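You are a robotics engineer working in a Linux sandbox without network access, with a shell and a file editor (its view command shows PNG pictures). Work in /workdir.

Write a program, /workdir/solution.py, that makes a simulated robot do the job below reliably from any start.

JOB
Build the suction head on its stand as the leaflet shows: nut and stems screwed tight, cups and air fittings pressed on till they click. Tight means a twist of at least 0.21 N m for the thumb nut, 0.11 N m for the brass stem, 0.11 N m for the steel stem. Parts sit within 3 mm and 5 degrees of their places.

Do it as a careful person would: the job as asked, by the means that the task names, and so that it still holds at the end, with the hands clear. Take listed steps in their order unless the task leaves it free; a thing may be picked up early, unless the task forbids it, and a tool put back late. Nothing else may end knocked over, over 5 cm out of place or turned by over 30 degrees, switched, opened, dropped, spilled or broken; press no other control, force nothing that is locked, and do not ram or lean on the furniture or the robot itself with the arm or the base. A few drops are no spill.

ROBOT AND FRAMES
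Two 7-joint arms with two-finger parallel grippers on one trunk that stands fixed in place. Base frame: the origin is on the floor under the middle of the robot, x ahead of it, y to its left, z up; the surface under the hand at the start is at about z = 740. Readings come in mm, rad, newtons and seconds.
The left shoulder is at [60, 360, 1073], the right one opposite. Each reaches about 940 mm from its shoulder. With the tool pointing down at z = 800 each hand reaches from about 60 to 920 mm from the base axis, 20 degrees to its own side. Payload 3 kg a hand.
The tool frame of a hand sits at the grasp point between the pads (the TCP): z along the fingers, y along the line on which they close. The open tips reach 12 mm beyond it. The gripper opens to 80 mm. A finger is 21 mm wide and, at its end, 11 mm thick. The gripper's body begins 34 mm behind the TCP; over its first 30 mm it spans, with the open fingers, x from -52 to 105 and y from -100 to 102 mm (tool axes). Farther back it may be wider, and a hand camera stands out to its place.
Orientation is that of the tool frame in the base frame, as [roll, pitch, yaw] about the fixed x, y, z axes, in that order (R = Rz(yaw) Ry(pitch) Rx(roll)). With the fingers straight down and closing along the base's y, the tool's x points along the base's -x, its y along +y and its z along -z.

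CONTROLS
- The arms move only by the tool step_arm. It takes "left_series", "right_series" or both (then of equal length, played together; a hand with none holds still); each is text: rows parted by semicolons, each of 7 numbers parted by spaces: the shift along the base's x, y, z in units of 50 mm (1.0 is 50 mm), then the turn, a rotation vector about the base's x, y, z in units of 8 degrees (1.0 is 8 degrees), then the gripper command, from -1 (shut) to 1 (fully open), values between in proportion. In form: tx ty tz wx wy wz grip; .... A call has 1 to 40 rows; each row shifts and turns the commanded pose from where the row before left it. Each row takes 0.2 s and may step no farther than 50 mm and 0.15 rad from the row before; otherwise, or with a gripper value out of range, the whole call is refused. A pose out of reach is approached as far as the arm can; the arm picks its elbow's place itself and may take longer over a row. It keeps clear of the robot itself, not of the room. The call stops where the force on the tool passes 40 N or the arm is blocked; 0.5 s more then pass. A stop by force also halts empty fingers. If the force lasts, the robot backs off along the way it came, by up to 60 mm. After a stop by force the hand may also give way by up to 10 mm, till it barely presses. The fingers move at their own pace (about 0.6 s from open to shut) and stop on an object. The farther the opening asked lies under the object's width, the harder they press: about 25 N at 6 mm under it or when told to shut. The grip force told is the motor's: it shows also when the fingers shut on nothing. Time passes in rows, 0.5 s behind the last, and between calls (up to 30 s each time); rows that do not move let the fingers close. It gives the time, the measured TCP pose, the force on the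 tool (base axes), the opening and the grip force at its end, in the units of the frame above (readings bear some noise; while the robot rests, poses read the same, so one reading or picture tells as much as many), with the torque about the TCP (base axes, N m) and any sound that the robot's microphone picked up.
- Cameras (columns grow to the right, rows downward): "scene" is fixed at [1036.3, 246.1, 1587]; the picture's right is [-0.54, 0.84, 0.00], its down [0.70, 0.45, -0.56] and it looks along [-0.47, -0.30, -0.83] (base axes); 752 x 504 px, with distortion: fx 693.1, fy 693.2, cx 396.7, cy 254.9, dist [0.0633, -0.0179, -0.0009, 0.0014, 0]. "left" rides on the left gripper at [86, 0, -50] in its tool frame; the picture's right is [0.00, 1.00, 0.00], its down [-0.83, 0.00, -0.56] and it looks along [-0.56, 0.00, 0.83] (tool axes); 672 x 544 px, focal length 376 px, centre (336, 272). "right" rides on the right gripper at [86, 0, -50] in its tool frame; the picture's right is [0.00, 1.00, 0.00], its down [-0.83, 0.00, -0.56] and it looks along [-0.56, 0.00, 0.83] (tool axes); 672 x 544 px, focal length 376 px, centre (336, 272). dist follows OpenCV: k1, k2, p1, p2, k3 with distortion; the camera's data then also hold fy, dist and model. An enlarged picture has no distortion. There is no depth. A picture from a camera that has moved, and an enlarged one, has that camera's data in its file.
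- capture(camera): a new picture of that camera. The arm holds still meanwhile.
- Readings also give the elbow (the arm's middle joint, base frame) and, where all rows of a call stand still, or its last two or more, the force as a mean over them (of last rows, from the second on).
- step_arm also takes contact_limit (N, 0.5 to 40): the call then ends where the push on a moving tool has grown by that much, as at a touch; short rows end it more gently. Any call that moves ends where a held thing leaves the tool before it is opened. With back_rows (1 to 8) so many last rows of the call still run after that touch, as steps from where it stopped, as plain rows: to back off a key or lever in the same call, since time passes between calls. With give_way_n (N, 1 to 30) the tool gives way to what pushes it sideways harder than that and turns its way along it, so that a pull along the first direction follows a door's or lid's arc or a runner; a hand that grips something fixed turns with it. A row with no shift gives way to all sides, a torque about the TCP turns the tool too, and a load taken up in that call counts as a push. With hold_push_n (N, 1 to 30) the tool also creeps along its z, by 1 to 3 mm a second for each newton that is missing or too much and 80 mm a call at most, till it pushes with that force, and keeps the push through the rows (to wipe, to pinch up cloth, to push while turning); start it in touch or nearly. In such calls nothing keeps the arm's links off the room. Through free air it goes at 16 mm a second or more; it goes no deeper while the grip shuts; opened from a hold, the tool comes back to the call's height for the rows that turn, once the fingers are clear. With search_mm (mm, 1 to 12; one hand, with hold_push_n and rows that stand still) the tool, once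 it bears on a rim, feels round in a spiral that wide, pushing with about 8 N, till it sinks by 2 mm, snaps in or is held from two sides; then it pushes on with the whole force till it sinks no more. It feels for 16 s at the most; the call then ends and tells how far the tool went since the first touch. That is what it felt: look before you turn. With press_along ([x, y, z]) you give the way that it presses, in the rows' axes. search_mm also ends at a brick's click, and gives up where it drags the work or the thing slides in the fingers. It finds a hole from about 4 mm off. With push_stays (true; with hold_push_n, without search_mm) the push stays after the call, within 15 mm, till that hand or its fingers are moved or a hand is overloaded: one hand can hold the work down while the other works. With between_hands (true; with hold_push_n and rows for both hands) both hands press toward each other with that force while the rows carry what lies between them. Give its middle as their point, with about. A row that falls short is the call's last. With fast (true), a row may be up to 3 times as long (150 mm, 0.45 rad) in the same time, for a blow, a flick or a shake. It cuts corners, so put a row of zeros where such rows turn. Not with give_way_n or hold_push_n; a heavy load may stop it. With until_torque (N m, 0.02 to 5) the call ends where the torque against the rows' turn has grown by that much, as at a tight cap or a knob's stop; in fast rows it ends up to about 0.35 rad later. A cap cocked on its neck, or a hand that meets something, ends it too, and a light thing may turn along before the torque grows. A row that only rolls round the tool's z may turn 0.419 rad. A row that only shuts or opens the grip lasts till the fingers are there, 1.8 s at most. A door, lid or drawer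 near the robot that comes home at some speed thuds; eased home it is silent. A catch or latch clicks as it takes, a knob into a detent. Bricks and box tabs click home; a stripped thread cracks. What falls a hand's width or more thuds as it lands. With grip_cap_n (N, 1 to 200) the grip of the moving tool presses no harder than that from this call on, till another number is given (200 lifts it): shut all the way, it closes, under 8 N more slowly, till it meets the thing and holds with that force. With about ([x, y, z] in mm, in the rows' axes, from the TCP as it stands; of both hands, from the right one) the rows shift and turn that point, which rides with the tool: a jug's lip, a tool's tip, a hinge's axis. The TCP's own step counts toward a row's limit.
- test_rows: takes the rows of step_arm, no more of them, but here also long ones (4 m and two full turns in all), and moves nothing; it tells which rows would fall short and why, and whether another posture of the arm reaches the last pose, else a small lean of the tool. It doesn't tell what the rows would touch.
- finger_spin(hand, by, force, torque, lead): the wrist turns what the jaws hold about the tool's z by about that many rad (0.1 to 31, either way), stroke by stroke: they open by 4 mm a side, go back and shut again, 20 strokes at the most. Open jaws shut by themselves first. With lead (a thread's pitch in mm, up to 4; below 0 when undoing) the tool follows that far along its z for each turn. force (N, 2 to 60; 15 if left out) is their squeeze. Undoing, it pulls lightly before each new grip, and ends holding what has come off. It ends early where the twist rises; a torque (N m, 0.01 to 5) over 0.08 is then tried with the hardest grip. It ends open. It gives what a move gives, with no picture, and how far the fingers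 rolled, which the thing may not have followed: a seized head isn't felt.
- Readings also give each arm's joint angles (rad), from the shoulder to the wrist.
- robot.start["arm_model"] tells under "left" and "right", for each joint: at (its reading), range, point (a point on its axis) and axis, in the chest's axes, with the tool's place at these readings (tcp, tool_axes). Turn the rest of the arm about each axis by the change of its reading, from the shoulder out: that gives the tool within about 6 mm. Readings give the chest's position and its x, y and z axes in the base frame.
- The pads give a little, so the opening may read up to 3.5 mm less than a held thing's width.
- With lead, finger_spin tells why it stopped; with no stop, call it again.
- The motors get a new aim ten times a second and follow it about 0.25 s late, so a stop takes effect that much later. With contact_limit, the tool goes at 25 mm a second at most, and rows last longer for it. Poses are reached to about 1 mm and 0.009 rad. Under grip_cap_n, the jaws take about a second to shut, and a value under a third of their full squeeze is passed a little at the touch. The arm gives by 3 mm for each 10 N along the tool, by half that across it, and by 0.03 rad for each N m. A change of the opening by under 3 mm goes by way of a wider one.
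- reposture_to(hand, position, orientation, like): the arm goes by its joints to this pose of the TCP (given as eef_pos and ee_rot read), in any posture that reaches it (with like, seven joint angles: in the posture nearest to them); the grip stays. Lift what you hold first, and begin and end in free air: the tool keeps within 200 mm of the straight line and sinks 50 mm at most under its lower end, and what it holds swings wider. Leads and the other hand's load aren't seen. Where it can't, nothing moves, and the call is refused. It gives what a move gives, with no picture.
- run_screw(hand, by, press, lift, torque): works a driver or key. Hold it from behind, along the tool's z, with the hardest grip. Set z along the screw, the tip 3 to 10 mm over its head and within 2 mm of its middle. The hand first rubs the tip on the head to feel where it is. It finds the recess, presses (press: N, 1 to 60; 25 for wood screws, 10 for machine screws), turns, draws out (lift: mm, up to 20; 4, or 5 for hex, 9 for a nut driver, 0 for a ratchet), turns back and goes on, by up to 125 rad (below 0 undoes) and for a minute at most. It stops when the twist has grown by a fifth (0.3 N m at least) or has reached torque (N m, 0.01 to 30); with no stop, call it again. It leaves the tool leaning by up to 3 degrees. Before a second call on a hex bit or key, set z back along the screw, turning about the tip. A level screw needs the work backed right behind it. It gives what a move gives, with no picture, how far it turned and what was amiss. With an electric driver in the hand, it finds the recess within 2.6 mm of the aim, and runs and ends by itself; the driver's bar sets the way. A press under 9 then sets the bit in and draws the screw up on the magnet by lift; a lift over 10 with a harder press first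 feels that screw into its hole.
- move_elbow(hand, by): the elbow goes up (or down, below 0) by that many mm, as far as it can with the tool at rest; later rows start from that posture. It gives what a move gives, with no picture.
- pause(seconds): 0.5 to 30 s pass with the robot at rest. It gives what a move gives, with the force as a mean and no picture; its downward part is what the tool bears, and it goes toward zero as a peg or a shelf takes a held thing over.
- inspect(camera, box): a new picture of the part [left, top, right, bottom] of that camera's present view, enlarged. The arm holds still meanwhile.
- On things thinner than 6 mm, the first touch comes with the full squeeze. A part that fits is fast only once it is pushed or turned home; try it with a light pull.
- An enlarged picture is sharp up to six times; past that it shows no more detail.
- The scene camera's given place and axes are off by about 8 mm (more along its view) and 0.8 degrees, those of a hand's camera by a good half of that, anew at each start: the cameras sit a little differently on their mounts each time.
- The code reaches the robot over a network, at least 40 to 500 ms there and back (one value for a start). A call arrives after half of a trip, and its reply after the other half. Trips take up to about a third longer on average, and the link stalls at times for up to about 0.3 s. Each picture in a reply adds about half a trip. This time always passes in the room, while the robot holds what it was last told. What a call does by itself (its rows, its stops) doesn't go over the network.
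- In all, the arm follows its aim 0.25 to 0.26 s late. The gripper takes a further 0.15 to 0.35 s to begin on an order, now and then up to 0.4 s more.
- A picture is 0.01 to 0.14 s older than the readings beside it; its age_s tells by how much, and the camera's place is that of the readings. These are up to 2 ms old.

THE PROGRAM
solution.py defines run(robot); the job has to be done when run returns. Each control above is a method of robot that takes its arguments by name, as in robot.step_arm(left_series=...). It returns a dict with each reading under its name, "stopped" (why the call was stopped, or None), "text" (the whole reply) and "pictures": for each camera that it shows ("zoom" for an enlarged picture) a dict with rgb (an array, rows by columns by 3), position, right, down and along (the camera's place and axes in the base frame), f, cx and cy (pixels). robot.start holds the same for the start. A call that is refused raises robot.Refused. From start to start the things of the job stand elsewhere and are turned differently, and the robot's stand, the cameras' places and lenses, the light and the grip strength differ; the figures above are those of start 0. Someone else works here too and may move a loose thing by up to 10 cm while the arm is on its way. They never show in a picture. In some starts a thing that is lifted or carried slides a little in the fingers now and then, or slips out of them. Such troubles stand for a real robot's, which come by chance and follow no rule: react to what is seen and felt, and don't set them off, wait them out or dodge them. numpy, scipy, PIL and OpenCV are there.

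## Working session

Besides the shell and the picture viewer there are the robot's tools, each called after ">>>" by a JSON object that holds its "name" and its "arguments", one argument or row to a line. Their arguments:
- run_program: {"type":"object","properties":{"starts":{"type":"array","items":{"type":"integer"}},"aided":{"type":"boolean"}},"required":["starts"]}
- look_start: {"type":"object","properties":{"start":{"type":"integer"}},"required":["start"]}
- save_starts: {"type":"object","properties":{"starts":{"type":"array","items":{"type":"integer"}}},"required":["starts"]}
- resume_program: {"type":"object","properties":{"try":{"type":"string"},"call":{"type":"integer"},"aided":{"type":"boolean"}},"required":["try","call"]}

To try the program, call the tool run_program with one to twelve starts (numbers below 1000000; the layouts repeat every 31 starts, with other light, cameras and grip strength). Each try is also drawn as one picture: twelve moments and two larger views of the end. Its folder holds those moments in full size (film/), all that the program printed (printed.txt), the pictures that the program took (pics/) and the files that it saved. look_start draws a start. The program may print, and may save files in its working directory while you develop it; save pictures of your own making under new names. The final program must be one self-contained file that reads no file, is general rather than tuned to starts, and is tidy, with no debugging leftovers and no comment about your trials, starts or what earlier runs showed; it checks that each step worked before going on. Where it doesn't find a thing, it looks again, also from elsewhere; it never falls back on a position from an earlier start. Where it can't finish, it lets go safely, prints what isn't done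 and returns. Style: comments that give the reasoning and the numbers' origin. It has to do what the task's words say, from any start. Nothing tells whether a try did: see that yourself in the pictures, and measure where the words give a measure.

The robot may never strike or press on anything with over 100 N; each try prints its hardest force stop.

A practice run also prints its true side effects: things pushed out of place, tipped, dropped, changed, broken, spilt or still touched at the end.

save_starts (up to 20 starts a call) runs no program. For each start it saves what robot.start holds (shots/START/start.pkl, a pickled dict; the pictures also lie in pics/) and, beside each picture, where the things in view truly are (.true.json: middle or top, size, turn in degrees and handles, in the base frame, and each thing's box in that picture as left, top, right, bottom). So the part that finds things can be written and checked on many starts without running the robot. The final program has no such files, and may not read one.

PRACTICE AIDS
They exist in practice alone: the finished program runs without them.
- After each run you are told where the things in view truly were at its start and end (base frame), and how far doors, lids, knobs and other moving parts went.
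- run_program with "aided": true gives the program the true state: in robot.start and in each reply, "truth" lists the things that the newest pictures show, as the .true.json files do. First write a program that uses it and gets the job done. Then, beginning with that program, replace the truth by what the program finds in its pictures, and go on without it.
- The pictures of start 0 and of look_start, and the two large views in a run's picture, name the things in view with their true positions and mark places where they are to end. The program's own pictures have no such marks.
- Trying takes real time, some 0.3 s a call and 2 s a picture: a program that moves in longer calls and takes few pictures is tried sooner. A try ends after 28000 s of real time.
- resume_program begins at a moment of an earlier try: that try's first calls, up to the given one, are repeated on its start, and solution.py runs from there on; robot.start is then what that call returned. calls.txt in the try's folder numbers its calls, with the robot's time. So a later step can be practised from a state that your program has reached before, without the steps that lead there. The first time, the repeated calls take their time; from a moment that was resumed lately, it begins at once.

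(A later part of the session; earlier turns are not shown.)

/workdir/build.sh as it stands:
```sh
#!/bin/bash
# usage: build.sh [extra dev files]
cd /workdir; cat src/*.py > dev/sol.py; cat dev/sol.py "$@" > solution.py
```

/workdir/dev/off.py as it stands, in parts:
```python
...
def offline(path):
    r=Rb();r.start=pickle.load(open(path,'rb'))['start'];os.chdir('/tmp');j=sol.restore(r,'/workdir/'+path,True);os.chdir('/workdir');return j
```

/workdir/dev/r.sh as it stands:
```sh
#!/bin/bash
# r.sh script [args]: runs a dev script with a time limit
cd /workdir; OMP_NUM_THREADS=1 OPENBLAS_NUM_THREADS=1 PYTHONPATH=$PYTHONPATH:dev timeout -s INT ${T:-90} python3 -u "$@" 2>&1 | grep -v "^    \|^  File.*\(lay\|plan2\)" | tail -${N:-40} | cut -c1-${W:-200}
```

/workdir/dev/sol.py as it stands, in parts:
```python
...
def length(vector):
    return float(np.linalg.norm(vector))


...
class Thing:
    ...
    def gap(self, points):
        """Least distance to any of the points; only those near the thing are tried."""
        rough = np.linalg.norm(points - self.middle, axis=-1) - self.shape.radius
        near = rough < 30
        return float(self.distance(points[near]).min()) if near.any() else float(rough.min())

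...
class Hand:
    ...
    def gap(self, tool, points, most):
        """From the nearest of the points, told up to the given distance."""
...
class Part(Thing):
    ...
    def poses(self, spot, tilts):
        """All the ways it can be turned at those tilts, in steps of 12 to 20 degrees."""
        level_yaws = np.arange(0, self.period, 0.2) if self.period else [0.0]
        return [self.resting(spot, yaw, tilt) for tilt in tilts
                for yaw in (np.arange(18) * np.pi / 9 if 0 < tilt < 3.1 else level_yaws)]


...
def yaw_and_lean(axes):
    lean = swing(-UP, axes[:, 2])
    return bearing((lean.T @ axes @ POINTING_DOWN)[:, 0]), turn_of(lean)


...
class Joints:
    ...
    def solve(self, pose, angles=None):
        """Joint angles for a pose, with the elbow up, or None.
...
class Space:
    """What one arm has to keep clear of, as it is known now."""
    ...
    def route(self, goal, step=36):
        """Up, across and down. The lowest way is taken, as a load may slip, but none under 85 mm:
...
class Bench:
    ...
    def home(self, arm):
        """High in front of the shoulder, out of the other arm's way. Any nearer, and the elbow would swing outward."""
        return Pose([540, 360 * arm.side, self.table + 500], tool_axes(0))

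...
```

```bash
cd /workdir && cat src/80_job.py dev/harness.py dev/x6.py dev/off.py dev/sb.sh dev/ed.py
```

```text
# ---------------------------------------------------------------------------
# The job: what to do next, and what to do when a step has failed.
# ---------------------------------------------------------------------------

class Job:
    SETBACKS = 10  # for each part
    STEPS = 40

    def __init__(self, robot):
        self.bench = Bench(robot)
        self.hands = Hands(self.bench)

    def in_the_way(self, part):
        """A loose part that has to go first: it lies on this one or at its seat, or could not be reached afterward."""
        bench = self.bench
        seated = Thing(part.shape, bench.seat(part))
        zone = footprint([seated], 6)
        for other in bench.loose():
            if other is part:
                continue
            on_it = other.gap(part.cloud) < 2.5 and other.middle[2] > part.cloud[:, 2].min() + 4
            if on_it or zone[Chart.cells(other.cloud)].any():
                return other
            now, then = (Planner(bench, other, bench.fixed() + more) for more in ([], [seated]))
            if not then.can_hold(moving_grips(other), other.pose, 1.5) and now.can_hold(moving_grips(other), other.pose, 1.5):
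                return other
        return None

    def hindrances(self, part, grips, goals):
        """The loose parts for which alone there is no plan, the nearest to the hand first."""
        plan = Planner(self.bench, part, self.bench.fixed()).plan(grips, goals) if self.bench.loose() != [part] else None
        if plan is None:
            return []
        hands = [(plan.grip.tool(pose, stance.spin).shifted(shift), stance.opening)
                 for pose, stance in ((part.skewed(plan.skew), plan.take), (plan.goal, plan.leave))
                 for shift in [0 * UP] + shifts_along(stance.way)]
        gaps = []
        for other in self.bench.loose():
            space = Space(self.bench, plan.arm, [other])
            gap = min(Hand(opening).gap(tool, other.cloud, 5) for tool, opening in hands)
            if other is not part and (gap < 2 or not space.reaches(hands[0][0])):
                gaps.append((gap, other))
        return [other for _, other in sorted(gaps, key=lambda pair: pair[0])]

    def next_places(self, part):
        """Where a part may go next, as lists of goals, the best list first. A part is stood up where it can,
        and if its turn has come, then at a place from which it can be mounted. Else it is laid on its side."""
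        bench = self.bench
        if part.pose.tilt < 2.1 or not len(part.topples):
            places = bench.places(part)
            if part is bench.next_part():
                planner, seat = Planner(bench, part), [(0.0, bench.seat(part))]
                yield [(cost, place) for cost, place in places if planner.plan_from(place, mounting_grips(part), seat)]
            yield places
        if part.pose.tilt > 0.5 and part.leeway > 0.25:
            yield from (bench.places(part, share * part.leeway) for share in (0.5, 1))
        if part.pose.tilt > 0.5 and len(part.topples):
            # The hand can turn it by little more than a right angle; let go a bit short, it drops on its side.
            for short in (0.0, 0.3, 0.55):
                yield bench.places(part, part.topples[0] + short) if part.pose.tilt > 2.1 or not short else []

    def set_aside(self, part, waiting=()):
        """Puts a part on a free place in easy reach."""
        bench = self.bench
        if part.pose.tilt > 0.01 and not part.examined:
            return bench.examine(part)
        planner = Planner(bench, part)
        for goals in self.next_places(part):
            plan = planner.plan(moving_grips(part), goals)
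            note("aside", part.name, len(goals), plan and (plan.arm.name, round(plan.cost, 2), plan.grip.local.axis, plan.grip.local.p, plan.goal.p, round(plan.goal.tilt, 2), plan.skew, plan.take[2:]))
            if plan:
                return self.hands.take(part, plan) and self.hands.put_down(part, plan)
            others = [other for other in self.hindrances(part, moving_grips(part), goals) if other not in waiting]
            if others:
                return self.set_aside(others[0], (*waiting, part))
        part.forget()
        raise Setback(f"there is no way to grip the {part.name}")

    def advance(self, part):
        """One step toward having the part in its place."""
        bench = self.bench
        for other in bench.parts:
            if other is not part and other.pose is None and other.last_place is not None:
                # A part that has just been lost may lie in the way, or on the place thought to be free.
                bench.look_round(other.last_place)
                other.last_place = None
        if part.pose is None:
            cover = [other for other in bench.loose() if other.pose.tilt > 0.01]
            return self.set_aside(cover[0]) if cover and part.last_place is None else bench.seek(part)
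        if (part.twist or part.clicks) and bench.at_seat(part):
            return self.finish(part)
        other = self.in_the_way(part)
        if other or part.pose.tilt > 0.01:
            return self.set_aside(other or part)
        goals = [(0.0, bench.seat(part))]
        plan = Planner(bench, part).plan(mounting_grips(part), goals)
        note("plan", part.name, plan and (plan.arm.name, round(plan.cost, 2), plan.grip.local.axis, plan.grip.along, plan.grip.local.p, plan.take[2:], plan.leave[2:]))
        if plan is None:
            self.set_aside((self.hindrances(part, mounting_grips(part), goals) + [part])[0])
        elif self.hands.take(part, plan):
            self.hands.mount(part, plan)

    def finish(self, part):
        """A part that is on its thread or in its hole already may be fast there; pulling it would lift the whole head."""
        seat = self.bench.seat(part)
        if part.clicked:
            part.pose, part.done = seat, True
            return
        plan = Planner(self.bench, part).plan_from(seat, mounting_grips(part), [(0.0, seat)])
        if plan is None:
            raise Setback(f"there is no way to grip the {part.name} at its seat")
        if self.hands.grasp(part, plan):
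            self.hands.fasten(part, plan, plan.arm.pose.raised(seat.p[2] - part.pose.p[2]))

    def recover(self):
        """Gets the hand out and empty: a part that it still holds is set down on a free place, or else where it was."""
        bench, arm = self.bench, self.bench.working
        if arm.load and arm.load.clicked:
            self.hands.let_go(arm, arm.plan.leave.opening)
        self.hands.withdraw(arm)
        if arm.load:
            part, plan = arm.load, arm.plan
            leave = Planner(bench, part).leave(arm, plan.grip, plan.take.spin, bench.places(part, round(plan.goal.tilt, 2)))
            self.hands.put_down(part, Plan(arm, plan.grip, plan.take, *(leave or (plan.take, arm.origin))))

    def persist(self, step, done, aim):
        """Repeats a step till it is done, recovering from each setback."""
        setbacks, troubled = 0, False
        for _ in range(self.STEPS):
            try:
                if troubled:
                    self.recover()
                troubled = False
                if done():
                    return
                checkpoint(self, "step " + aim)
                step()
            except Setback as setback:
                note("SETBACK", setback)
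                setbacks, troubled = setbacks + 1, True
                if setbacks >= self.SETBACKS:
                    raise
        raise Setback(f"there are too many steps to {aim}")

    def centre(self):
        """The play of the pins lets the head's tip swing by about as much as is allowed, so it is left in the middle."""
        bench, cup = self.bench, self.bench.parts[8]
        planner, across = Planner(bench, cup), (0.0, np.pi)
        for grip, arm in itertools.product(mounting_grips(cup), sorted(bench.arms, key=bench.toll)):
            stance = planner.best_stance(arm, grip, cup.pose, across)
            if stance:
                if not arm.camera.known:
                    bench.calibrate(arm, [])
                return any(self.hands.centre(Plan(arm, grip, stance, stance, cup.pose)) for _ in range(3))
        return False

    def inspect(self):
        """A last look at the head from three sides."""
        bench = self.bench
        views = bench.views_of(bench.stand.pose.out([75, 0, 80]), 260, 220)
        for part in bench.parts:
            bench.find_at_seat(part, views)

    def build(self):
        bench = self.bench
        views = bench.first_look()
        bench.calibrate(bench.arms[0], views)
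        bench.survey(views, bench.workplace())
        self.assemble()

    def assemble(self):
        for part in self.bench.parts:
            self.persist(lambda: self.advance(part), lambda: part.done, f"mount the {part.name}")
        checkpoint(self, "end")
        self.centre()
        self.inspect()

    def stand_back(self):
        """Whatever has happened, the hands end empty and clear."""
        for step in (self.recover, self.recover, *(functools.partial(self.bench.go_home, arm) for arm in self.bench.arms)):
            try:
                step()
            except Setback as setback:
                print(f"While standing back: {setback}.")


def run(robot):
    job = Job(robot)
    try:
        job.build()
    except Setback as setback:
        print(f"Giving up: {setback}.")
    job.stand_back()
    undone = [part.name for part in job.bench.parts if not part.done]
    print("Not done: " + ", ".join(undone) if undone else "The suction head is built.")

import pickle,time,os,glob
np.set_printoptions(precision=2,suppress=True,linewidth=200)
LOG=open('log.txt','w',buffering=1)
def note(*w):
    LOG.write(f'[{Spy.calls} t={Spy.t:.0f} cpu={time.process_time():.0f}] '+' '.join(f'{x:.3f}' if isinstance(x,(float,np.floating)) else str(x) for x in w).replace('np.float64','').replace('array','')+'\n')
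class Spy:
    calls=0;t=0;truth=None
    def __init__(s,r,start=None): s.r=r;s.start=start or r.start;s.Refused=r.Refused;s.all=open('texts.txt','w',buffering=1)
    def __getattr__(s,n):
        def f(**k):
            r=getattr(s.r,n)(**k);Spy.calls+=1;Spy.t=r.get('time_s',Spy.t)
            if 'truth' in r: Spy.truth=r['truth']
            s.all.write(f'#{Spy.calls} {n} '+str({a:(b if len(str(b))<90 else str(b)[:60]+'...x%d'%(str(b).count(';')+1)) for a,b in k.items()})+'\n'+(r['text'] if 'pictures' not in r or not r['pictures'] else '')+'\n')
            for l in r['text'].split('\n'):
                if l.startswith(('sound','heard','hardest','microph')) or 'leant' in l or 'thud' in l or 'crack' in l: note('  >>',l) if l!=getattr(Spy,'last',0) else 0;Spy.last=l
            return r
        return f
def P2(p): return p and (p.p,p.R)
def P1(p): return p and Pose(*p)
def checkpoint(job,label):
    b=job.bench
    d=dict(start=b.arms[0].robot.start,calls=Spy.calls,table=b.table,swing=b.swing,fix=[P2(t.pose) for t in(b.stand,b.tray,b.leaflet)],mat=b.mat.astype('f2'),bare=np.packbits(b.bare),parts=[(P2(p.pose),p.done,p.examined,p.last_place) for p in b.parts],
      more=[(p.clicked,p.misses) for p in b.parts],blocked=[P2(t) for t in b.blocked],amore=[(a.hover,P2(a.origin)) for a in b.arms],
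      arms=[(P2(a.camera.error),a.camera.cast,a.camera.shift,a.order,a.load and b.parts.index(a.load),P2(a.hold),P2(a.taken),a.camera.known,a is b.working,P2(a.pose),a.angles,a.width,
      a.plan and ({k:(P2(v) if isinstance(v,Pose) else v) for k,v in vars(a.plan.grip).items()},tuple(a.plan.take),tuple(a.plan.leave),P2(a.plan.goal))) for a in b.arms])
    d['start']={k:({c:{x:(np.zeros(y.shape,'u1')[:,:,:0] if x=='rgb' else y) for x,y in q.items()} for c,q in v.items()} if k=='pictures' else v) for k,v in d['start'].items()}
    pickle.dump(d,open(f'state_{Spy.calls}.pkl','wb'));note('CHECKPOINT',label)
def restore(robot,path,offline=False):
    d=pickle.load(open(path,'rb'));Spy.calls=d['calls']
    job=Job(Spy(robot,d['start']));b=job.bench;b.table=d['table'];b.swing=d.get('swing',0.);b.mat=d['mat'].astype('f4');b.bare=np.unpackbits(d['bare'])[:b.mat.size].reshape(b.mat.shape)>0
    b.stand,b.tray,b.leaflet=[Thing(s,P1(p)) for s,p in zip((STAND,TRAY,LEAFLET),d['fix'])]
    for p,(q,p.done,p.examined,p.last_place) in zip(b.parts,d['parts']): p.pose=P1(q)
    for p,(p.clicked,p.misses) in zip(b.parts,d.get('more',[])): pass
    b.blocked=[P1(t) for t in d.get('blocked',[])]
    for a,(a.hover,o) in zip(b.arms,d.get('amore',[])): a.origin=P1(o)
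    for a,(e,a.camera.cast,a.camera.shift,a.order,load,hold,taken,a.camera.known,w,pose,a.angles,a.width,pl) in zip(b.arms,d['arms']):
        a.camera.error=P1(e);a.load=None if load is None else b.parts[load];a.hold=P1(hold);a.taken=P1(taken);a.pose=P1(pose)
        if pl and len(pl)==4:
            g=Grip.__new__(Grip);g.__dict__.update(pl[0]);g.local=P1(g.local);a.plan=Plan(a,g,Stance(*pl[1]),Stance(*pl[2]),P1(pl[3]))
        if w: b.working=a
    if not offline:
        r=robot.start if 'left_eef_pos' in robot.start else b.arms[0].robot.pause(seconds=.5)
        for a in b.arms: a.read(r)
    return job
real_run=run
def run(robot):
    import traceback
    try: real_run(Spy(robot))
    except Exception: note('CRASH',traceback.format_exc());print('CRASH',traceback.format_exc()[-300:])

def run(robot):
    import traceback
    job=restore(robot,'/workdir/runs/017_start3/state_364.pkl');b=job.bench;b.swung(0)
    real=job.advance
    def adv(part):
        if part is b.parts[10]: raise KeyError
        real(part)
    job.advance=adv
    try: job.assemble()
    except Exception: note('CRASH',traceback.format_exc()[-200:])
from util import *
import os,sol
os.chdir('/tmp');exec(open('/workdir/dev/harness.py').read(),vars(sol));os.chdir('/workdir')
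sol.note=lambda *w:print(*[f'{x:.3f}' if isinstance(x,(float,np.floating)) else x for x in w]);sol.checkpoint=lambda *a:None
np.set_printoptions(precision=2,suppress=True,linewidth=200)
class Rb:
    Refused=Exception
def offline(path):
    r=Rb();r.start=pickle.load(open(path,'rb'))['start'];os.chdir('/tmp');j=sol.restore(r,'/workdir/'+path,True);os.chdir('/workdir');return j
#!/bin/bash
# sb.sh run n pattern: log without repeats
W=${W:-150} /workdir/dev/lg.sh $1 "${3:-SETB|aside|>>|gone|at seat|plan.*None|CRASH}" | sed -E 's/ t=[0-9]+//; s/\(\[/[/g; s/\]\)/]/g; s/ ,/,/g' | awk '{k=$0; sub(/^[^ ]* /,"",k); if(!(k in s)) print; s[k]=1}' | head -${2:-12}
def sub(f,a,b):
    f='/workdir/src/'+f;s=open(f).read();assert s.count(a)==1,(f,a,s.count(a));open(f,'w').write(s.replace(a,b,1))
```

```bash
cd /workdir && cat dev/lg.sh dev/tx.sh dev/plan2.py dev/lay.py dev/k4.py; ls runs/024_start3/ | tr '\n' ' '; tail -25 runs/024_start3/log.txt | cut -c1-200
```

```text
#!/bin/bash
# lg.sh run [pattern]
grep '^\[' /workdir/runs/$1/log.txt | grep -v CHECKP | grep -E "${2:-.}" | sed -E 's/ cpu=[0-9]+//; s/ +/ /g' | sed -E "s/\(([-0-9.]+)\)/\1/g" | cut -c1-${W:-170}
#!/bin/bash
# tx.sh run from to [side]
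python3 - "$@" <<'P'
import sys,re
run,a,b=sys.argv[1],int(sys.argv[2]),int(sys.argv[3])
for blk in ('\n'+open(f'/workdir/runs/{run}/texts.txt').read()).split('\n#')[1:]:
    L=blk.strip().split('\n');n=int(L[0].split()[0])
    if a<=n<=b:
        side='right' if 'right' in L[0] else 'left';o='left' if side=='right' else 'right'
        print('#'+re.sub(r"'\w+_series': '([^']*)'",lambda m:'rows '+(m.group(1).split('...')[-1] if '...' in m.group(1) else m.group(1).replace('0.00000','0')),L[0]),' | '.join(l.replace(side+'_','').replace('; the commanded pose','~').split('~')[0] for l in L[1:] if not l.startswith((o+'_','chest',o+' joints',side+' joints')) and not any(k in l for k in('elbow:','joint angles','_moment:' if len(sys.argv)<5 else 'zz'))))
P
# dry run of the decisions on true layouts
from off import *
from t6 import truth_of,setup
def job_for(run):
    s=int(run.split('start')[1]);r=Rb();r.start=pickle.load(open(f'shots/{s%31}/start.pkl','rb'))
    j=Job(r);b=j.bench;V,known,b.table=setup(run);b.stand,b.tray,b.leaflet=known;b.mat=mat_outline(V,b.table);b.arms[0].camera.known=True
    f='dev/cache_parts_'+os.path.basename(run)+'.pkl'
    if os.path.exists(f):
        for p,q in zip(b.parts,pickle.load(open(f,'rb'))): p.pose=q
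    n=sol.note;sol.note=lambda *w:0;b.survey(V,b.workplace());sol.note=n;pickle.dump([p.pose for p in b.parts],open(f,'wb'))
    return j
def dry(j):
    b=j.bench;H=j.hands
    def take(part,plan): b.working=plan.arm;plan.arm.camera.known=True;return True
    def put(part,plan): part.pose=plan.turned(plan.goal)
    def mount(part,plan): part.pose=b.seat(part);part.done=True
    def ex(part): part.examined=True
    def seek(part): print('SEEK',part.name);part.pose=b.seat(part);part.done=True
    H.take,H.put_down,H.mount,H.withdraw,b.examine,b.seek,H.centre,j.inspect=take,put,mount,lambda *a:0,ex,seek,lambda p:print('centre',p.arm.name,p.grip.local.axis,p.take) or True,lambda:0
    b.look_round=lambda *a:0
    t=time.time();j.assemble();print(f'{time.time()-t:.1f}s')
if __name__=='__main__':
  for run in sys.argv[1:]:
    print(run);dry(job_for(run))
# dry jobs from the saved truth
from plan2 import *
import json
from t6 import truth_of
def first_state(run): return sorted(glob.glob(f'runs/{run}/state_*.pkl'),key=lambda f:int(f.split('_')[-1][:-4]))[0]
def stand_of(s,start):
    c=Camera();pic=start['pictures']['scene'];v=View(pic,c);c.cast=mat_colour(v.rgb)
    st=find_stand([v],740);p=st.pose
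    C=[upright([x,y,740],np.pi) for x in(585,635,685,735) for y in(-50,0,50,100)]+[upright([625.4+35.35*(a+b),130.7+35.35*(b-a),740],-2.356) for a in(-2,-1,0,1,2) for b in(-1,0,1)]
    q=min(C,key=lambda q:length(q.p-p.p)+100*abs(wrap(q.yaw-p.yaw)));return q,length(q.p-p.p)
def job_true(s):
    ref=offline(first_state('024_start5')).bench
    r=Rb();r.start=pickle.load(open(f'shots/{s}/start.pkl','rb'));j=Job(r);b=j.bench
    q,off=stand_of(s,r.start);b.stand=Thing(STAND,q);b.tray=Thing(TRAY,q@TRAY_ON_BENCH);T=truth_of(s)
    cells=Chart.cells((ref.stand.pose@q.inverse()).out(Chart.GRID));b.mat=ref.mat[cells];b.bare=ref.bare[cells]
    L0=upright([788,-182,740],np.radians(-132)).inverse()@ref.leaflet.pose;t=T['leaflet'][0]
    b.leaflet=Thing(LEAFLET,upright([*t['centre'][:2],740],np.radians(t['yaw']))@L0)
    b.arms[0].camera.known=True
    for k,p in enumerate(b.parts):
        L=T.get(p.name.replace('inner ','').replace('outer ',''),[])
        if len(L)<=(k==10): print('missing',p.name);p.pose=p.resting(q.out([300,60,0]),0);continue
        t=L[k==10];tilt=np.radians(t['tilt']) if t['tilt']>5 else 0.
        p.pose=p.resting(np.r_[t['centre'][:2],t['foot_top_z'][0]],np.radians(t['yaw']+(90 if tilt or k==1 else 0)),tilt)
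    return j,off
if __name__=='__main__':
  for s in sys.argv[1:]:
    j,off=job_true(int(s));out=[]
    def note(*w):
        if w[0]=='aside': out.append(w[1]+('✗' if not w[3] else f'({w[3][0][0]}{w[3][1]:.0f}{" skew" if w[3][6] else ""})'))
        elif w[0]=='SETBACK': out.append('SETBACK')
        elif w[0]=='plan' and w[2] and w[2][1]>3.5 and 'outer' not in w[1]: out.append(f'[{w[1]} {w[2][1]}]')
    sol.note=note
    import io,contextlib;f=io.StringIO()
    with contextlib.redirect_stdout(f): dry(j)
    print(s,j.bench.stand.pose.p[:2].round(),round(off),', '.join(out),f.getvalue().split()[-1],'' if 'centre' in f.getvalue() else 'NOCENTRE',flush=True)
from plan2 import *
import cv2
def draw(b,fn,extra=(),box=(300,1000,-450,450),k=1.0):
    img=np.full((int((box[1]-box[0])*k),int((box[3]-box[2])*k),3),255,'u1')
    def px(P): return np.c_[(box[3]-P[:,1])*k,(box[1]-P[:,0])*k].astype(int)
    for t in b.things():
        for x,y in px(t.cloud): cv2.circle(img,(int(x),int(y)),1,(0,0,200) if hasattr(t,'name') and not t.done else (120,120,120),-1)
    for P in extra:
        for x,y in px(P): cv2.circle(img,(int(x),int(y)),1,(0,160,0),-1)
    cv2.imwrite(fn,img)
if __name__=='__main__':
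  j=job_for('runs/010_start6');b=j.bench;p=b.parts[6];draw(b,'v/a.png',box=(400,800,-350,200),k=1.3)
calls.txt film film.png log.txt pics printed.txt solution.py state_102.pkl state_114.pkl state_124.pkl state_138.pkl state_149.pkl state_163.pkl state_174.pkl state_189.pkl state_200.pkl state_214.pkl state_215.pkl state_216.pkl state_217.pkl state_218.pkl state_219.pkl state_220.pkl state_221.pkl state_222.pkl state_223.pkl state_28.pkl state_37.pkl state_48.pkl state_59.pkl state_69.pkl state_92.pkl texts.txt [218 t=730 cpu=58] CHECKPOINT step mount the black cup
[218 t=730 cpu=58] plan black cup ('left', (0.4), ([ 0.,  0., -1.]), 0, ([ 0.,  0., 25.]), (47.8, ([ 0.,  0., 50.])), (47.8, ([ 0.,  0., 50.])))
[219 t=734 cpu=59] elbow [ 1.13  0.47 -0.42  1.98  0.27  0.75 -1.81] True None
[219 t=734 cpu=60] SETBACK there is no free way for the right hand
[219 t=734 cpu=60] CHECKPOINT step mount the black cup
[219 t=734 cpu=60] plan black cup ('left', (0.4), ([ 0.,  0., -1.]), 0, ([ 0.,  0., 25.]), (47.8, ([ 0.,  0., 50.])), (47.8, ([ 0.,  0., 50.])))
[220 t=736 cpu=61] elbow [ 1.13  0.47 -0.42  1.98  0.27  0.75 -1.81] True None
[220 t=736 cpu=62] SETBACK there is no free way for the right hand
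[220 t=736 cpu=62] CHECKPOINT step mount the black cup
[220 t=736 cpu=63] plan black cup ('left', (0.4), ([ 0.,  0., -1.]), 0, ([ 0.,  0., 25.]), (47.8, ([ 0.,  0., 50.])), (47.8, ([ 0.,  0., 50.])))
[221 t=740 cpu=64] elbow [ 1.13  0.47 -0.42  1.98  0.27  0.75 -1.81] True None
[221 t=740 cpu=65] SETBACK there is no free way for the right hand
[221 t=740 cpu=65] CHECKPOINT step mount the black cup
[221 t=740 cpu=65] plan black cup ('left', (0.4), ([ 0.,  0., -1.]), 0, ([ 0.,  0., 25.]), (47.8, ([ 0.,  0., 50.])), (47.8, ([ 0.,  0., 50.])))
[222 t=743 cpu=66] elbow [ 1.13  0.47 -0.42  1.98  0.27  0.75 -1.81] True None
[222 t=743 cpu=67] SETBACK there is no free way for the right hand
[222 t=743 cpu=67] CHECKPOINT step mount the black cup
[222 t=743 cpu=68] plan black cup ('left', (0.4), ([ 0.,  0., -1.]), 0, ([ 0.,  0., 25.]), (47.8, ([ 0.,  0., 50.])), (47.8, ([ 0.,  0., 50.])))
[223 t=746 cpu=69] elbow [ 1.13  0.47 -0.42  1.98  0.27  0.75 -1.81] True None
[223 t=746 cpu=70] SETBACK there is no free way for the right hand
[223 t=746 cpu=70] CHECKPOINT step mount the black cup
[223 t=746 cpu=70] plan black cup ('left', (0.4), ([ 0.,  0., -1.]), 0, ([ 0.,  0., 25.]), (47.8, ([ 0.,  0., 50.])), (47.8, ([ 0.,  0., 50.])))
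[224 t=750 cpu=71] elbow [ 1.13  0.47 -0.42  1.98  0.27  0.75 -1.81] True None
[224 t=750 cpu=72] SETBACK there is no free way for the right hand
[225 t=753 cpu=73] elbow [ 1.13  0.47 -0.42  1.98  0.27  0.75 -1.81] True None
```

```bash
cd /workdir && ./build.sh dev/harness.py && cat > dev/q.py <<'E'
from off import *
j=offline('runs/024_start3/state_215.pkl');b=j.bench;a=b.arms[1]
print(a.pose.p,yaw_and_lean(a.pose.R),a.angles,b.arms[0].pose.p, b.stand.pose.p,b.stand.pose.yaw,b.leaflet.pose.p)
S=Space(b,a)
def allows(poses):
    self=S
    ends = [(end.p, self.gap(end)) for end in (self.arm.pose, poses[-1])]
    angles = self.arm.angles
    arm_gap = min(5, self.arm_gap(angles) - 1)
    for k,pose in enumerate(poses):
        angles = self.arm.joints.solve(pose, angles)
        need = min([self.TRAVEL_GAP] + [gap - 1 + 0.1 * length(pose.p - p) for p, gap in ends])
        if angles is None or self.arm_gap(angles) < arm_gap or self.gap(pose) < need:
            print(k,len(poses),pose.p,angles,angles is not None and self.arm_gap(angles),arm_gap,self.gap(pose),need);return False
    return True
S.allows=allows
print(S.route(b.home(a)))
E
dev/r.sh dev/q.py
```

```text
[517.2  47.2 885.6] (2.357594135226898, array([-0., -0.,  0.])) [ 1.13  0.47 -0.42  1.98  0.27  0.74 -1.8 ] [ 538.6  360.6 1238.8] [684.62  50.13 740.14] -3.139805463329729 [ 569.31 -225.44  738.56]
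12 18 [ 533.67 -246.89 1141.66] [ 1.04 -0.31 -0.72  2.14 -0.22  1.25 -0.24] -1.5913226306544175 5 30.0 20.0
12 30 [ 527.08 -129.25 1039.24] None False 5 30.0 20.0
16 21 [ 528.57 -228.57 1240.14] [ 1.1  -0.31 -0.7   1.88 -0.2   1.5   0.1 ] 3.7845980858212442 5 30.0 20.0
12 18 [ 533.67 -246.89 1141.66] [ 1.04 -0.31 -0.72  2.14 -0.22  1.25 -0.24] -1.5913226306544175 5 30.0 20.0
12 30 [ 527.08 -129.25 1039.24] None False 5 30.0 20.0
16 21 [ 528.57 -228.57 1240.14] [ 1.1  -0.31 -0.7   1.88 -0.2   1.5   0.1 ] 3.7845980858212442 5 30.0 20.0
14 20 [ 533.67 -246.89 1153.22] [ 1.01 -0.31 -0.69  2.11 -0.21  1.28 -0.25] 0.7888822414652168 5 30.0 20.0
15 32 [ 527.84 -142.83 1073.25] None False 5 30.0 20.0
19 23 [ 531.43 -261.43 1240.14] [ 1.04 -0.34 -0.7   1.9  -0.21  1.5   0.13] -4.577359123986298 5 30.0 20.0
15 21 [ 533.67 -246.89 1168.49] [ 0.98 -0.31 -0.66  2.08 -0.19  1.32 -0.26] 3.168927624242201 5 30.0 20.0
16 33 [ 527.84 -142.83 1102.58] None False 5 30.0 20.0
20 24 [ 531.43 -261.43 1240.14] [ 1.01 -0.33 -0.68  1.9  -0.2   1.5   0.12] -2.0928794847058043 5 30.0 20.0
18 23 [ 534.93 -269.51 1198.38] [ 0.92 -0.32 -0.64  2.01 -0.19  1.39 -0.18] 0.26688281656095114 5 30.0 20.0
18 35 [ 527.84 -142.83 1139.91] None False 5 30.0 20.0
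22 26 [ 531.43 -261.43 1240.14] [ 0.99 -0.32 -0.66  1.9  -0.2   1.5   0.11] 0.04105883234376506 5 30.0 20.0
20 25 [ 534.93 -269.51 1211.71] [ 0.92 -0.32 -0.63  1.98 -0.19  1.42 -0.18] 1.9859588241237134 5 30.0 20.0
20 37 [ 527.84 -142.83 1171.91] None False 5 30.0 20.0
24 28 [ 531.43 -261.43 1240.14] [ 0.98 -0.32 -0.65  1.9  -0.19  1.5   0.11] 1.0188017667527447 5 30.0 20.0
None
```

```bash
cd /workdir && W=230 dev/lg.sh 024_start15 | awk -F'[][ ]' '$2>=195 && $2<=250' | cut -c1-260; dev/tx.sh 024_start15 240 248 | cut -c1-330
```

```text
[196 t=626] head [ 0.02 -0.42 -0. ] 0.011 0.002 0.977
[197 t=626] hold steel stem 0.000 [-0. 0. -1.28] 0.000 0.559 0.459 16.200
[197 t=626] hold steel stem 3.000 [-0. -0. -2.69] -0.000 0.743 0.497 16.200
[202 t=638] lower steel stem [ 0.4 -0.03 3.99] [-0.1 0.1 -0.5] True
[203 t=700] spin [0. 0.77 0.79] 26.900 fingers rolled: 19.024 strokes: 7
[204 t=758] spin [0. 0.77 1.09] 27.800 fingers rolled: 9.512 strokes: 6 stopped: the twist at the wrist rose to the torque asked for
[206 t=761] twist -0.040 -0.130 16.500 -0.029 stopped in row 3 (left hand): the torque grew by the amount asked; the commanded pose is now the measured one
[211 t=766] head [-0.19 0.06 0. ] 0.002 0.002 1.000
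[212 t=766] sight steel stem [-0.26 0.26 0. ] 0.000 0.851 0.515
[218 t=782] examined black cup [0.55 0.26 0.99] 1.131 1.144 0.769 0.550
[218 t=782] aside black cup 8 ('left', 1.61, ([ 0.3 , 0. , -0.96]), ([ 0. , 0. , 25.5]), ([664. , 276.01, 739.56]), 0.0, 0.0, (47.8, ([ 0., 0., 50.])))
[220 t=786] sight black cup [ 0.04 0.04 -0. ] -0.006 0.676 0.449
[223 t=793] width 32.500 33.800 [ 0.01 -0.28 0.31]
[225 t=796] hold black cup 0.000 [ 0. 0. -0.22] -0.000 0.374 0.390 31.700
[225 t=796] hold black cup -1.500 [0. 0. 2.39] -0.000 0.385 0.429 31.700
[228 t=805] SETBACK the black cup has slipped
[234 t=818] search black cup 0.471 [642.73 254.56 746.24] 1.138
[240 t=832] examined black cup [0.05 0.08 0.32] 1.138 1.135 0.757 0.528
[240 t=832] aside black cup 8 ('left', 3.6, ([ 0.3 , 0. , -0.96]), ([ 3. , 0. , 31.4]), ([664. , 276.01, 739.56]), 0.0, 0.6, (55.8, ([ 0., 0., 50.])))
[242 t=841] sight black cup [ 0.07 -0.11 0. ] 0.004 0.835 0.497
[245 t=848] width 0.000 33.800 [ 1.21 -0.02 0.01]
[246 t=850] >> heard: thud, thud, thud, thud
[246 t=850] SETBACK the fingers didn't close on the black cup as they should
#240 inspect {'camera': 'left', 'box': [231, 187, 449, 364]} 
#241 step_arm {rows x20} time_s: 841.2 | eef_pos: [661.6, 235.1, 807.9] | ee_rot: [3.131, -0.833, 2.582] | contact_force: [0.3, 0.0, 0.5] | gripper_width: 56.0 | finger_force: 0.1
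#242 inspect {'camera': 'left', 'box': [231, 288, 452, 467]} 
#243 step_arm {rows x6, 'contact_limit': 6} time_s: 844.8 | eef_pos: [662.5, 233.7, 761.6] | ee_rot: [-3.135, -0.838, 2.575] | contact_force: [-0.7, 0.0, 0.0] | gripper_width: 56.0 | finger_force: 0.0
#244 step_arm {rows x3, 'contact_limit': 3} time_s: 846.3 | eef_pos: [664.2, 234.5, 757.2] | ee_rot: [-3.135, -0.838, 2.576] | contact_force: [0.8, -0.5, -0.7] | gripper_width: 56.0 | finger_force: 0.0
#245 step_arm {rows 0 0 0 0 0 0 -1.00000} time_s: 848.2 | eef_pos: [663.9, 234.1, 757.1] | ee_rot: [-3.134, -0.838, 2.569] | contact_force: [0.1, 0.2, -0.8] | mean force: [0.13, -0.13, 0.5] | gripper_width: 0.0 | finger_force: 24.8
#246 step_arm {rows 0 0 0 0 0 0 0.39500} time_s: 849.9 | eef_pos: [664.0, 234.1, 757.2] | ee_rot: [-3.134, -0.838, 2.569] | contact_force: [0.0, 0.7, 0.4] | mean force: [0.13, 0.02, -0.23] | gripper_width: 55.8 | finger_force: 0.1 | heard: thud, thud, thud, thud
#247 step_arm {rows x6, 'contact_limit': 15} time_s: 853.0 | eef_pos: [662.9, 234.8, 807.0] | ee_rot: [-3.135, -0.836, 2.569] | contact_force: [-0.3, 0.0, 0.0] | gripper_width: 55.8 | finger_force: 0.0
#248 step_arm {rows x12} time_s: 856.3 | eef_pos: [608.2, 222.4, 945.0] | ee_rot: [3.138, -0.152, -2.63] | contact_force: [-0.3, -0.4, -0.3] | gripper_width: 79.9 | finger_force: 0.1
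```

```bash
cd /workdir && cat dev/pics.py; dev/tx.sh 024_start15 219 229 | cut -c1-330; python3 dev/pics.py 024_start15 220 225 240 242
```

```text
import sys,cv2,glob,numpy as np,re
def picture_of(run,call):
    t=[l for l in open(f'/workdir/runs/{run}/texts.txt') if re.match(r'#\d+ (inspect|capture)',l)]
    k=[int(l.split()[0][1:]) for l in t].index(call)
    fs=sorted(glob.glob(f'/workdir/runs/{run}/pics/*.png'),key=lambda f:int(f.split('/')[-1].split('_')[0]))
    fs=[f for f in fs if int(f.split('/')[-1].split('_')[0])>0]
    return fs[k+len(fs)-len(t)]
if __name__=='__main__':
    ims=[];run=None
    for a in sys.argv[1:]:
        if 'start' in a: run=a;continue
        im=cv2.resize(cv2.imread(picture_of(run,int(a))),(440,356),interpolation=cv2.INTER_AREA);im=(255*(im/255)**.7).astype('u1');cv2.putText(im,a,(4,16),0,.6,(0,255,255),2);ims.append(im)
    n=min(3,len(ims));ims+=[ims[0]*0]*(-len(ims)%n)
    cv2.imwrite('/workdir/v/a.png',np.vstack([np.hstack(ims[i:i+n]) for i in range(0,len(ims),n)]))
#219 step_arm {rows x7} time_s: 786.1 | eef_pos: [621.0, 251.4, 807.6] | ee_rot: [-3.137, -0.843, -2.348] | contact_force: [-0.8, -0.3, 0.2] | gripper_width: 48.1 | finger_force: 0.1
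#220 inspect {'camera': 'left', 'box': [233, 304, 456, 485]} 
#221 step_arm {rows x6, 'contact_limit': 6} time_s: 789.7 | eef_pos: [621.4, 252.0, 761.6] | ee_rot: [3.135, -0.846, -2.339] | contact_force: [-1.1, 0.0, 0.4] | gripper_width: 48.1 | finger_force: 0.1
#222 step_arm {rows x3, 'contact_limit': 3} time_s: 791.2 | eef_pos: [621.2, 252.0, 758.1] | ee_rot: [-3.135, -0.842, -2.358] | contact_force: [1.2, -1.0, 0.5] | gripper_width: 48.1 | finger_force: 0.0
#223 step_arm {rows 0 0 0 0 0 0 -1.00000} time_s: 793.2 | eef_pos: [621.0, 251.7, 757.7] | ee_rot: [-3.136, -0.841, -2.356] | contact_force: [1.0, 0.6, 0.0] | mean force: [-0.04, -0.03, 0.02] | gripper_width: 32.5 | finger_force: 32.3
#224 step_arm {rows x6, 'contact_limit': 15} time_s: 796.3 | eef_pos: [620.8, 252.7, 807.1] | ee_rot: [-3.136, -0.841, -2.356] | contact_force: [0.3, 0.5, -0.6] | gripper_width: 31.7 | finger_force: 32.0
#225 inspect {'camera': 'left', 'box': [155, 235, 536, 544]} 
#226 step_arm {rows x18} time_s: 801.6 | eef_pos: [665.1, 276.1, 848.2] | ee_rot: [-3.121, 0.3, 2.127] | contact_force: [0.2, 0.3, -0.7] | gripper_width: 0.3 | finger_force: 22.3 | stopped in row 18 (left hand): the held thing left the tool
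#227 pause {'seconds': 1.0} time_s: 803.5 | eef_pos: [664.9, 275.1, 849.3] | ee_rot: [-3.123, 0.3, 2.127] | contact_force: [0.6, 0.1, 0.5] | mean force: [0.06, 0.02, -0.13] | gripper_width: 0.3 | finger_force: 22.0
#228 step_arm {rows 0 0 0 0 0 0 -0.75000} time_s: 805.3 | eef_pos: [664.9, 275.1, 849.3] | ee_rot: [-3.123, 0.3, 2.127] | contact_force: [0.0, -0.3, 0.1] | mean force: [-0.03, -0.11, 0.16] | gripper_width: 9.9 | finger_force: 0.1
#229 step_arm {rows x15} time_s: 809.3 | eef_pos: [707.4, 288.1, 944.8] | ee_rot: [-3.139, -0.147, 0.3] | contact_force: [-0.3, 0.3, -0.7] | gripper_width: 80.1 | finger_force: 0.0
```

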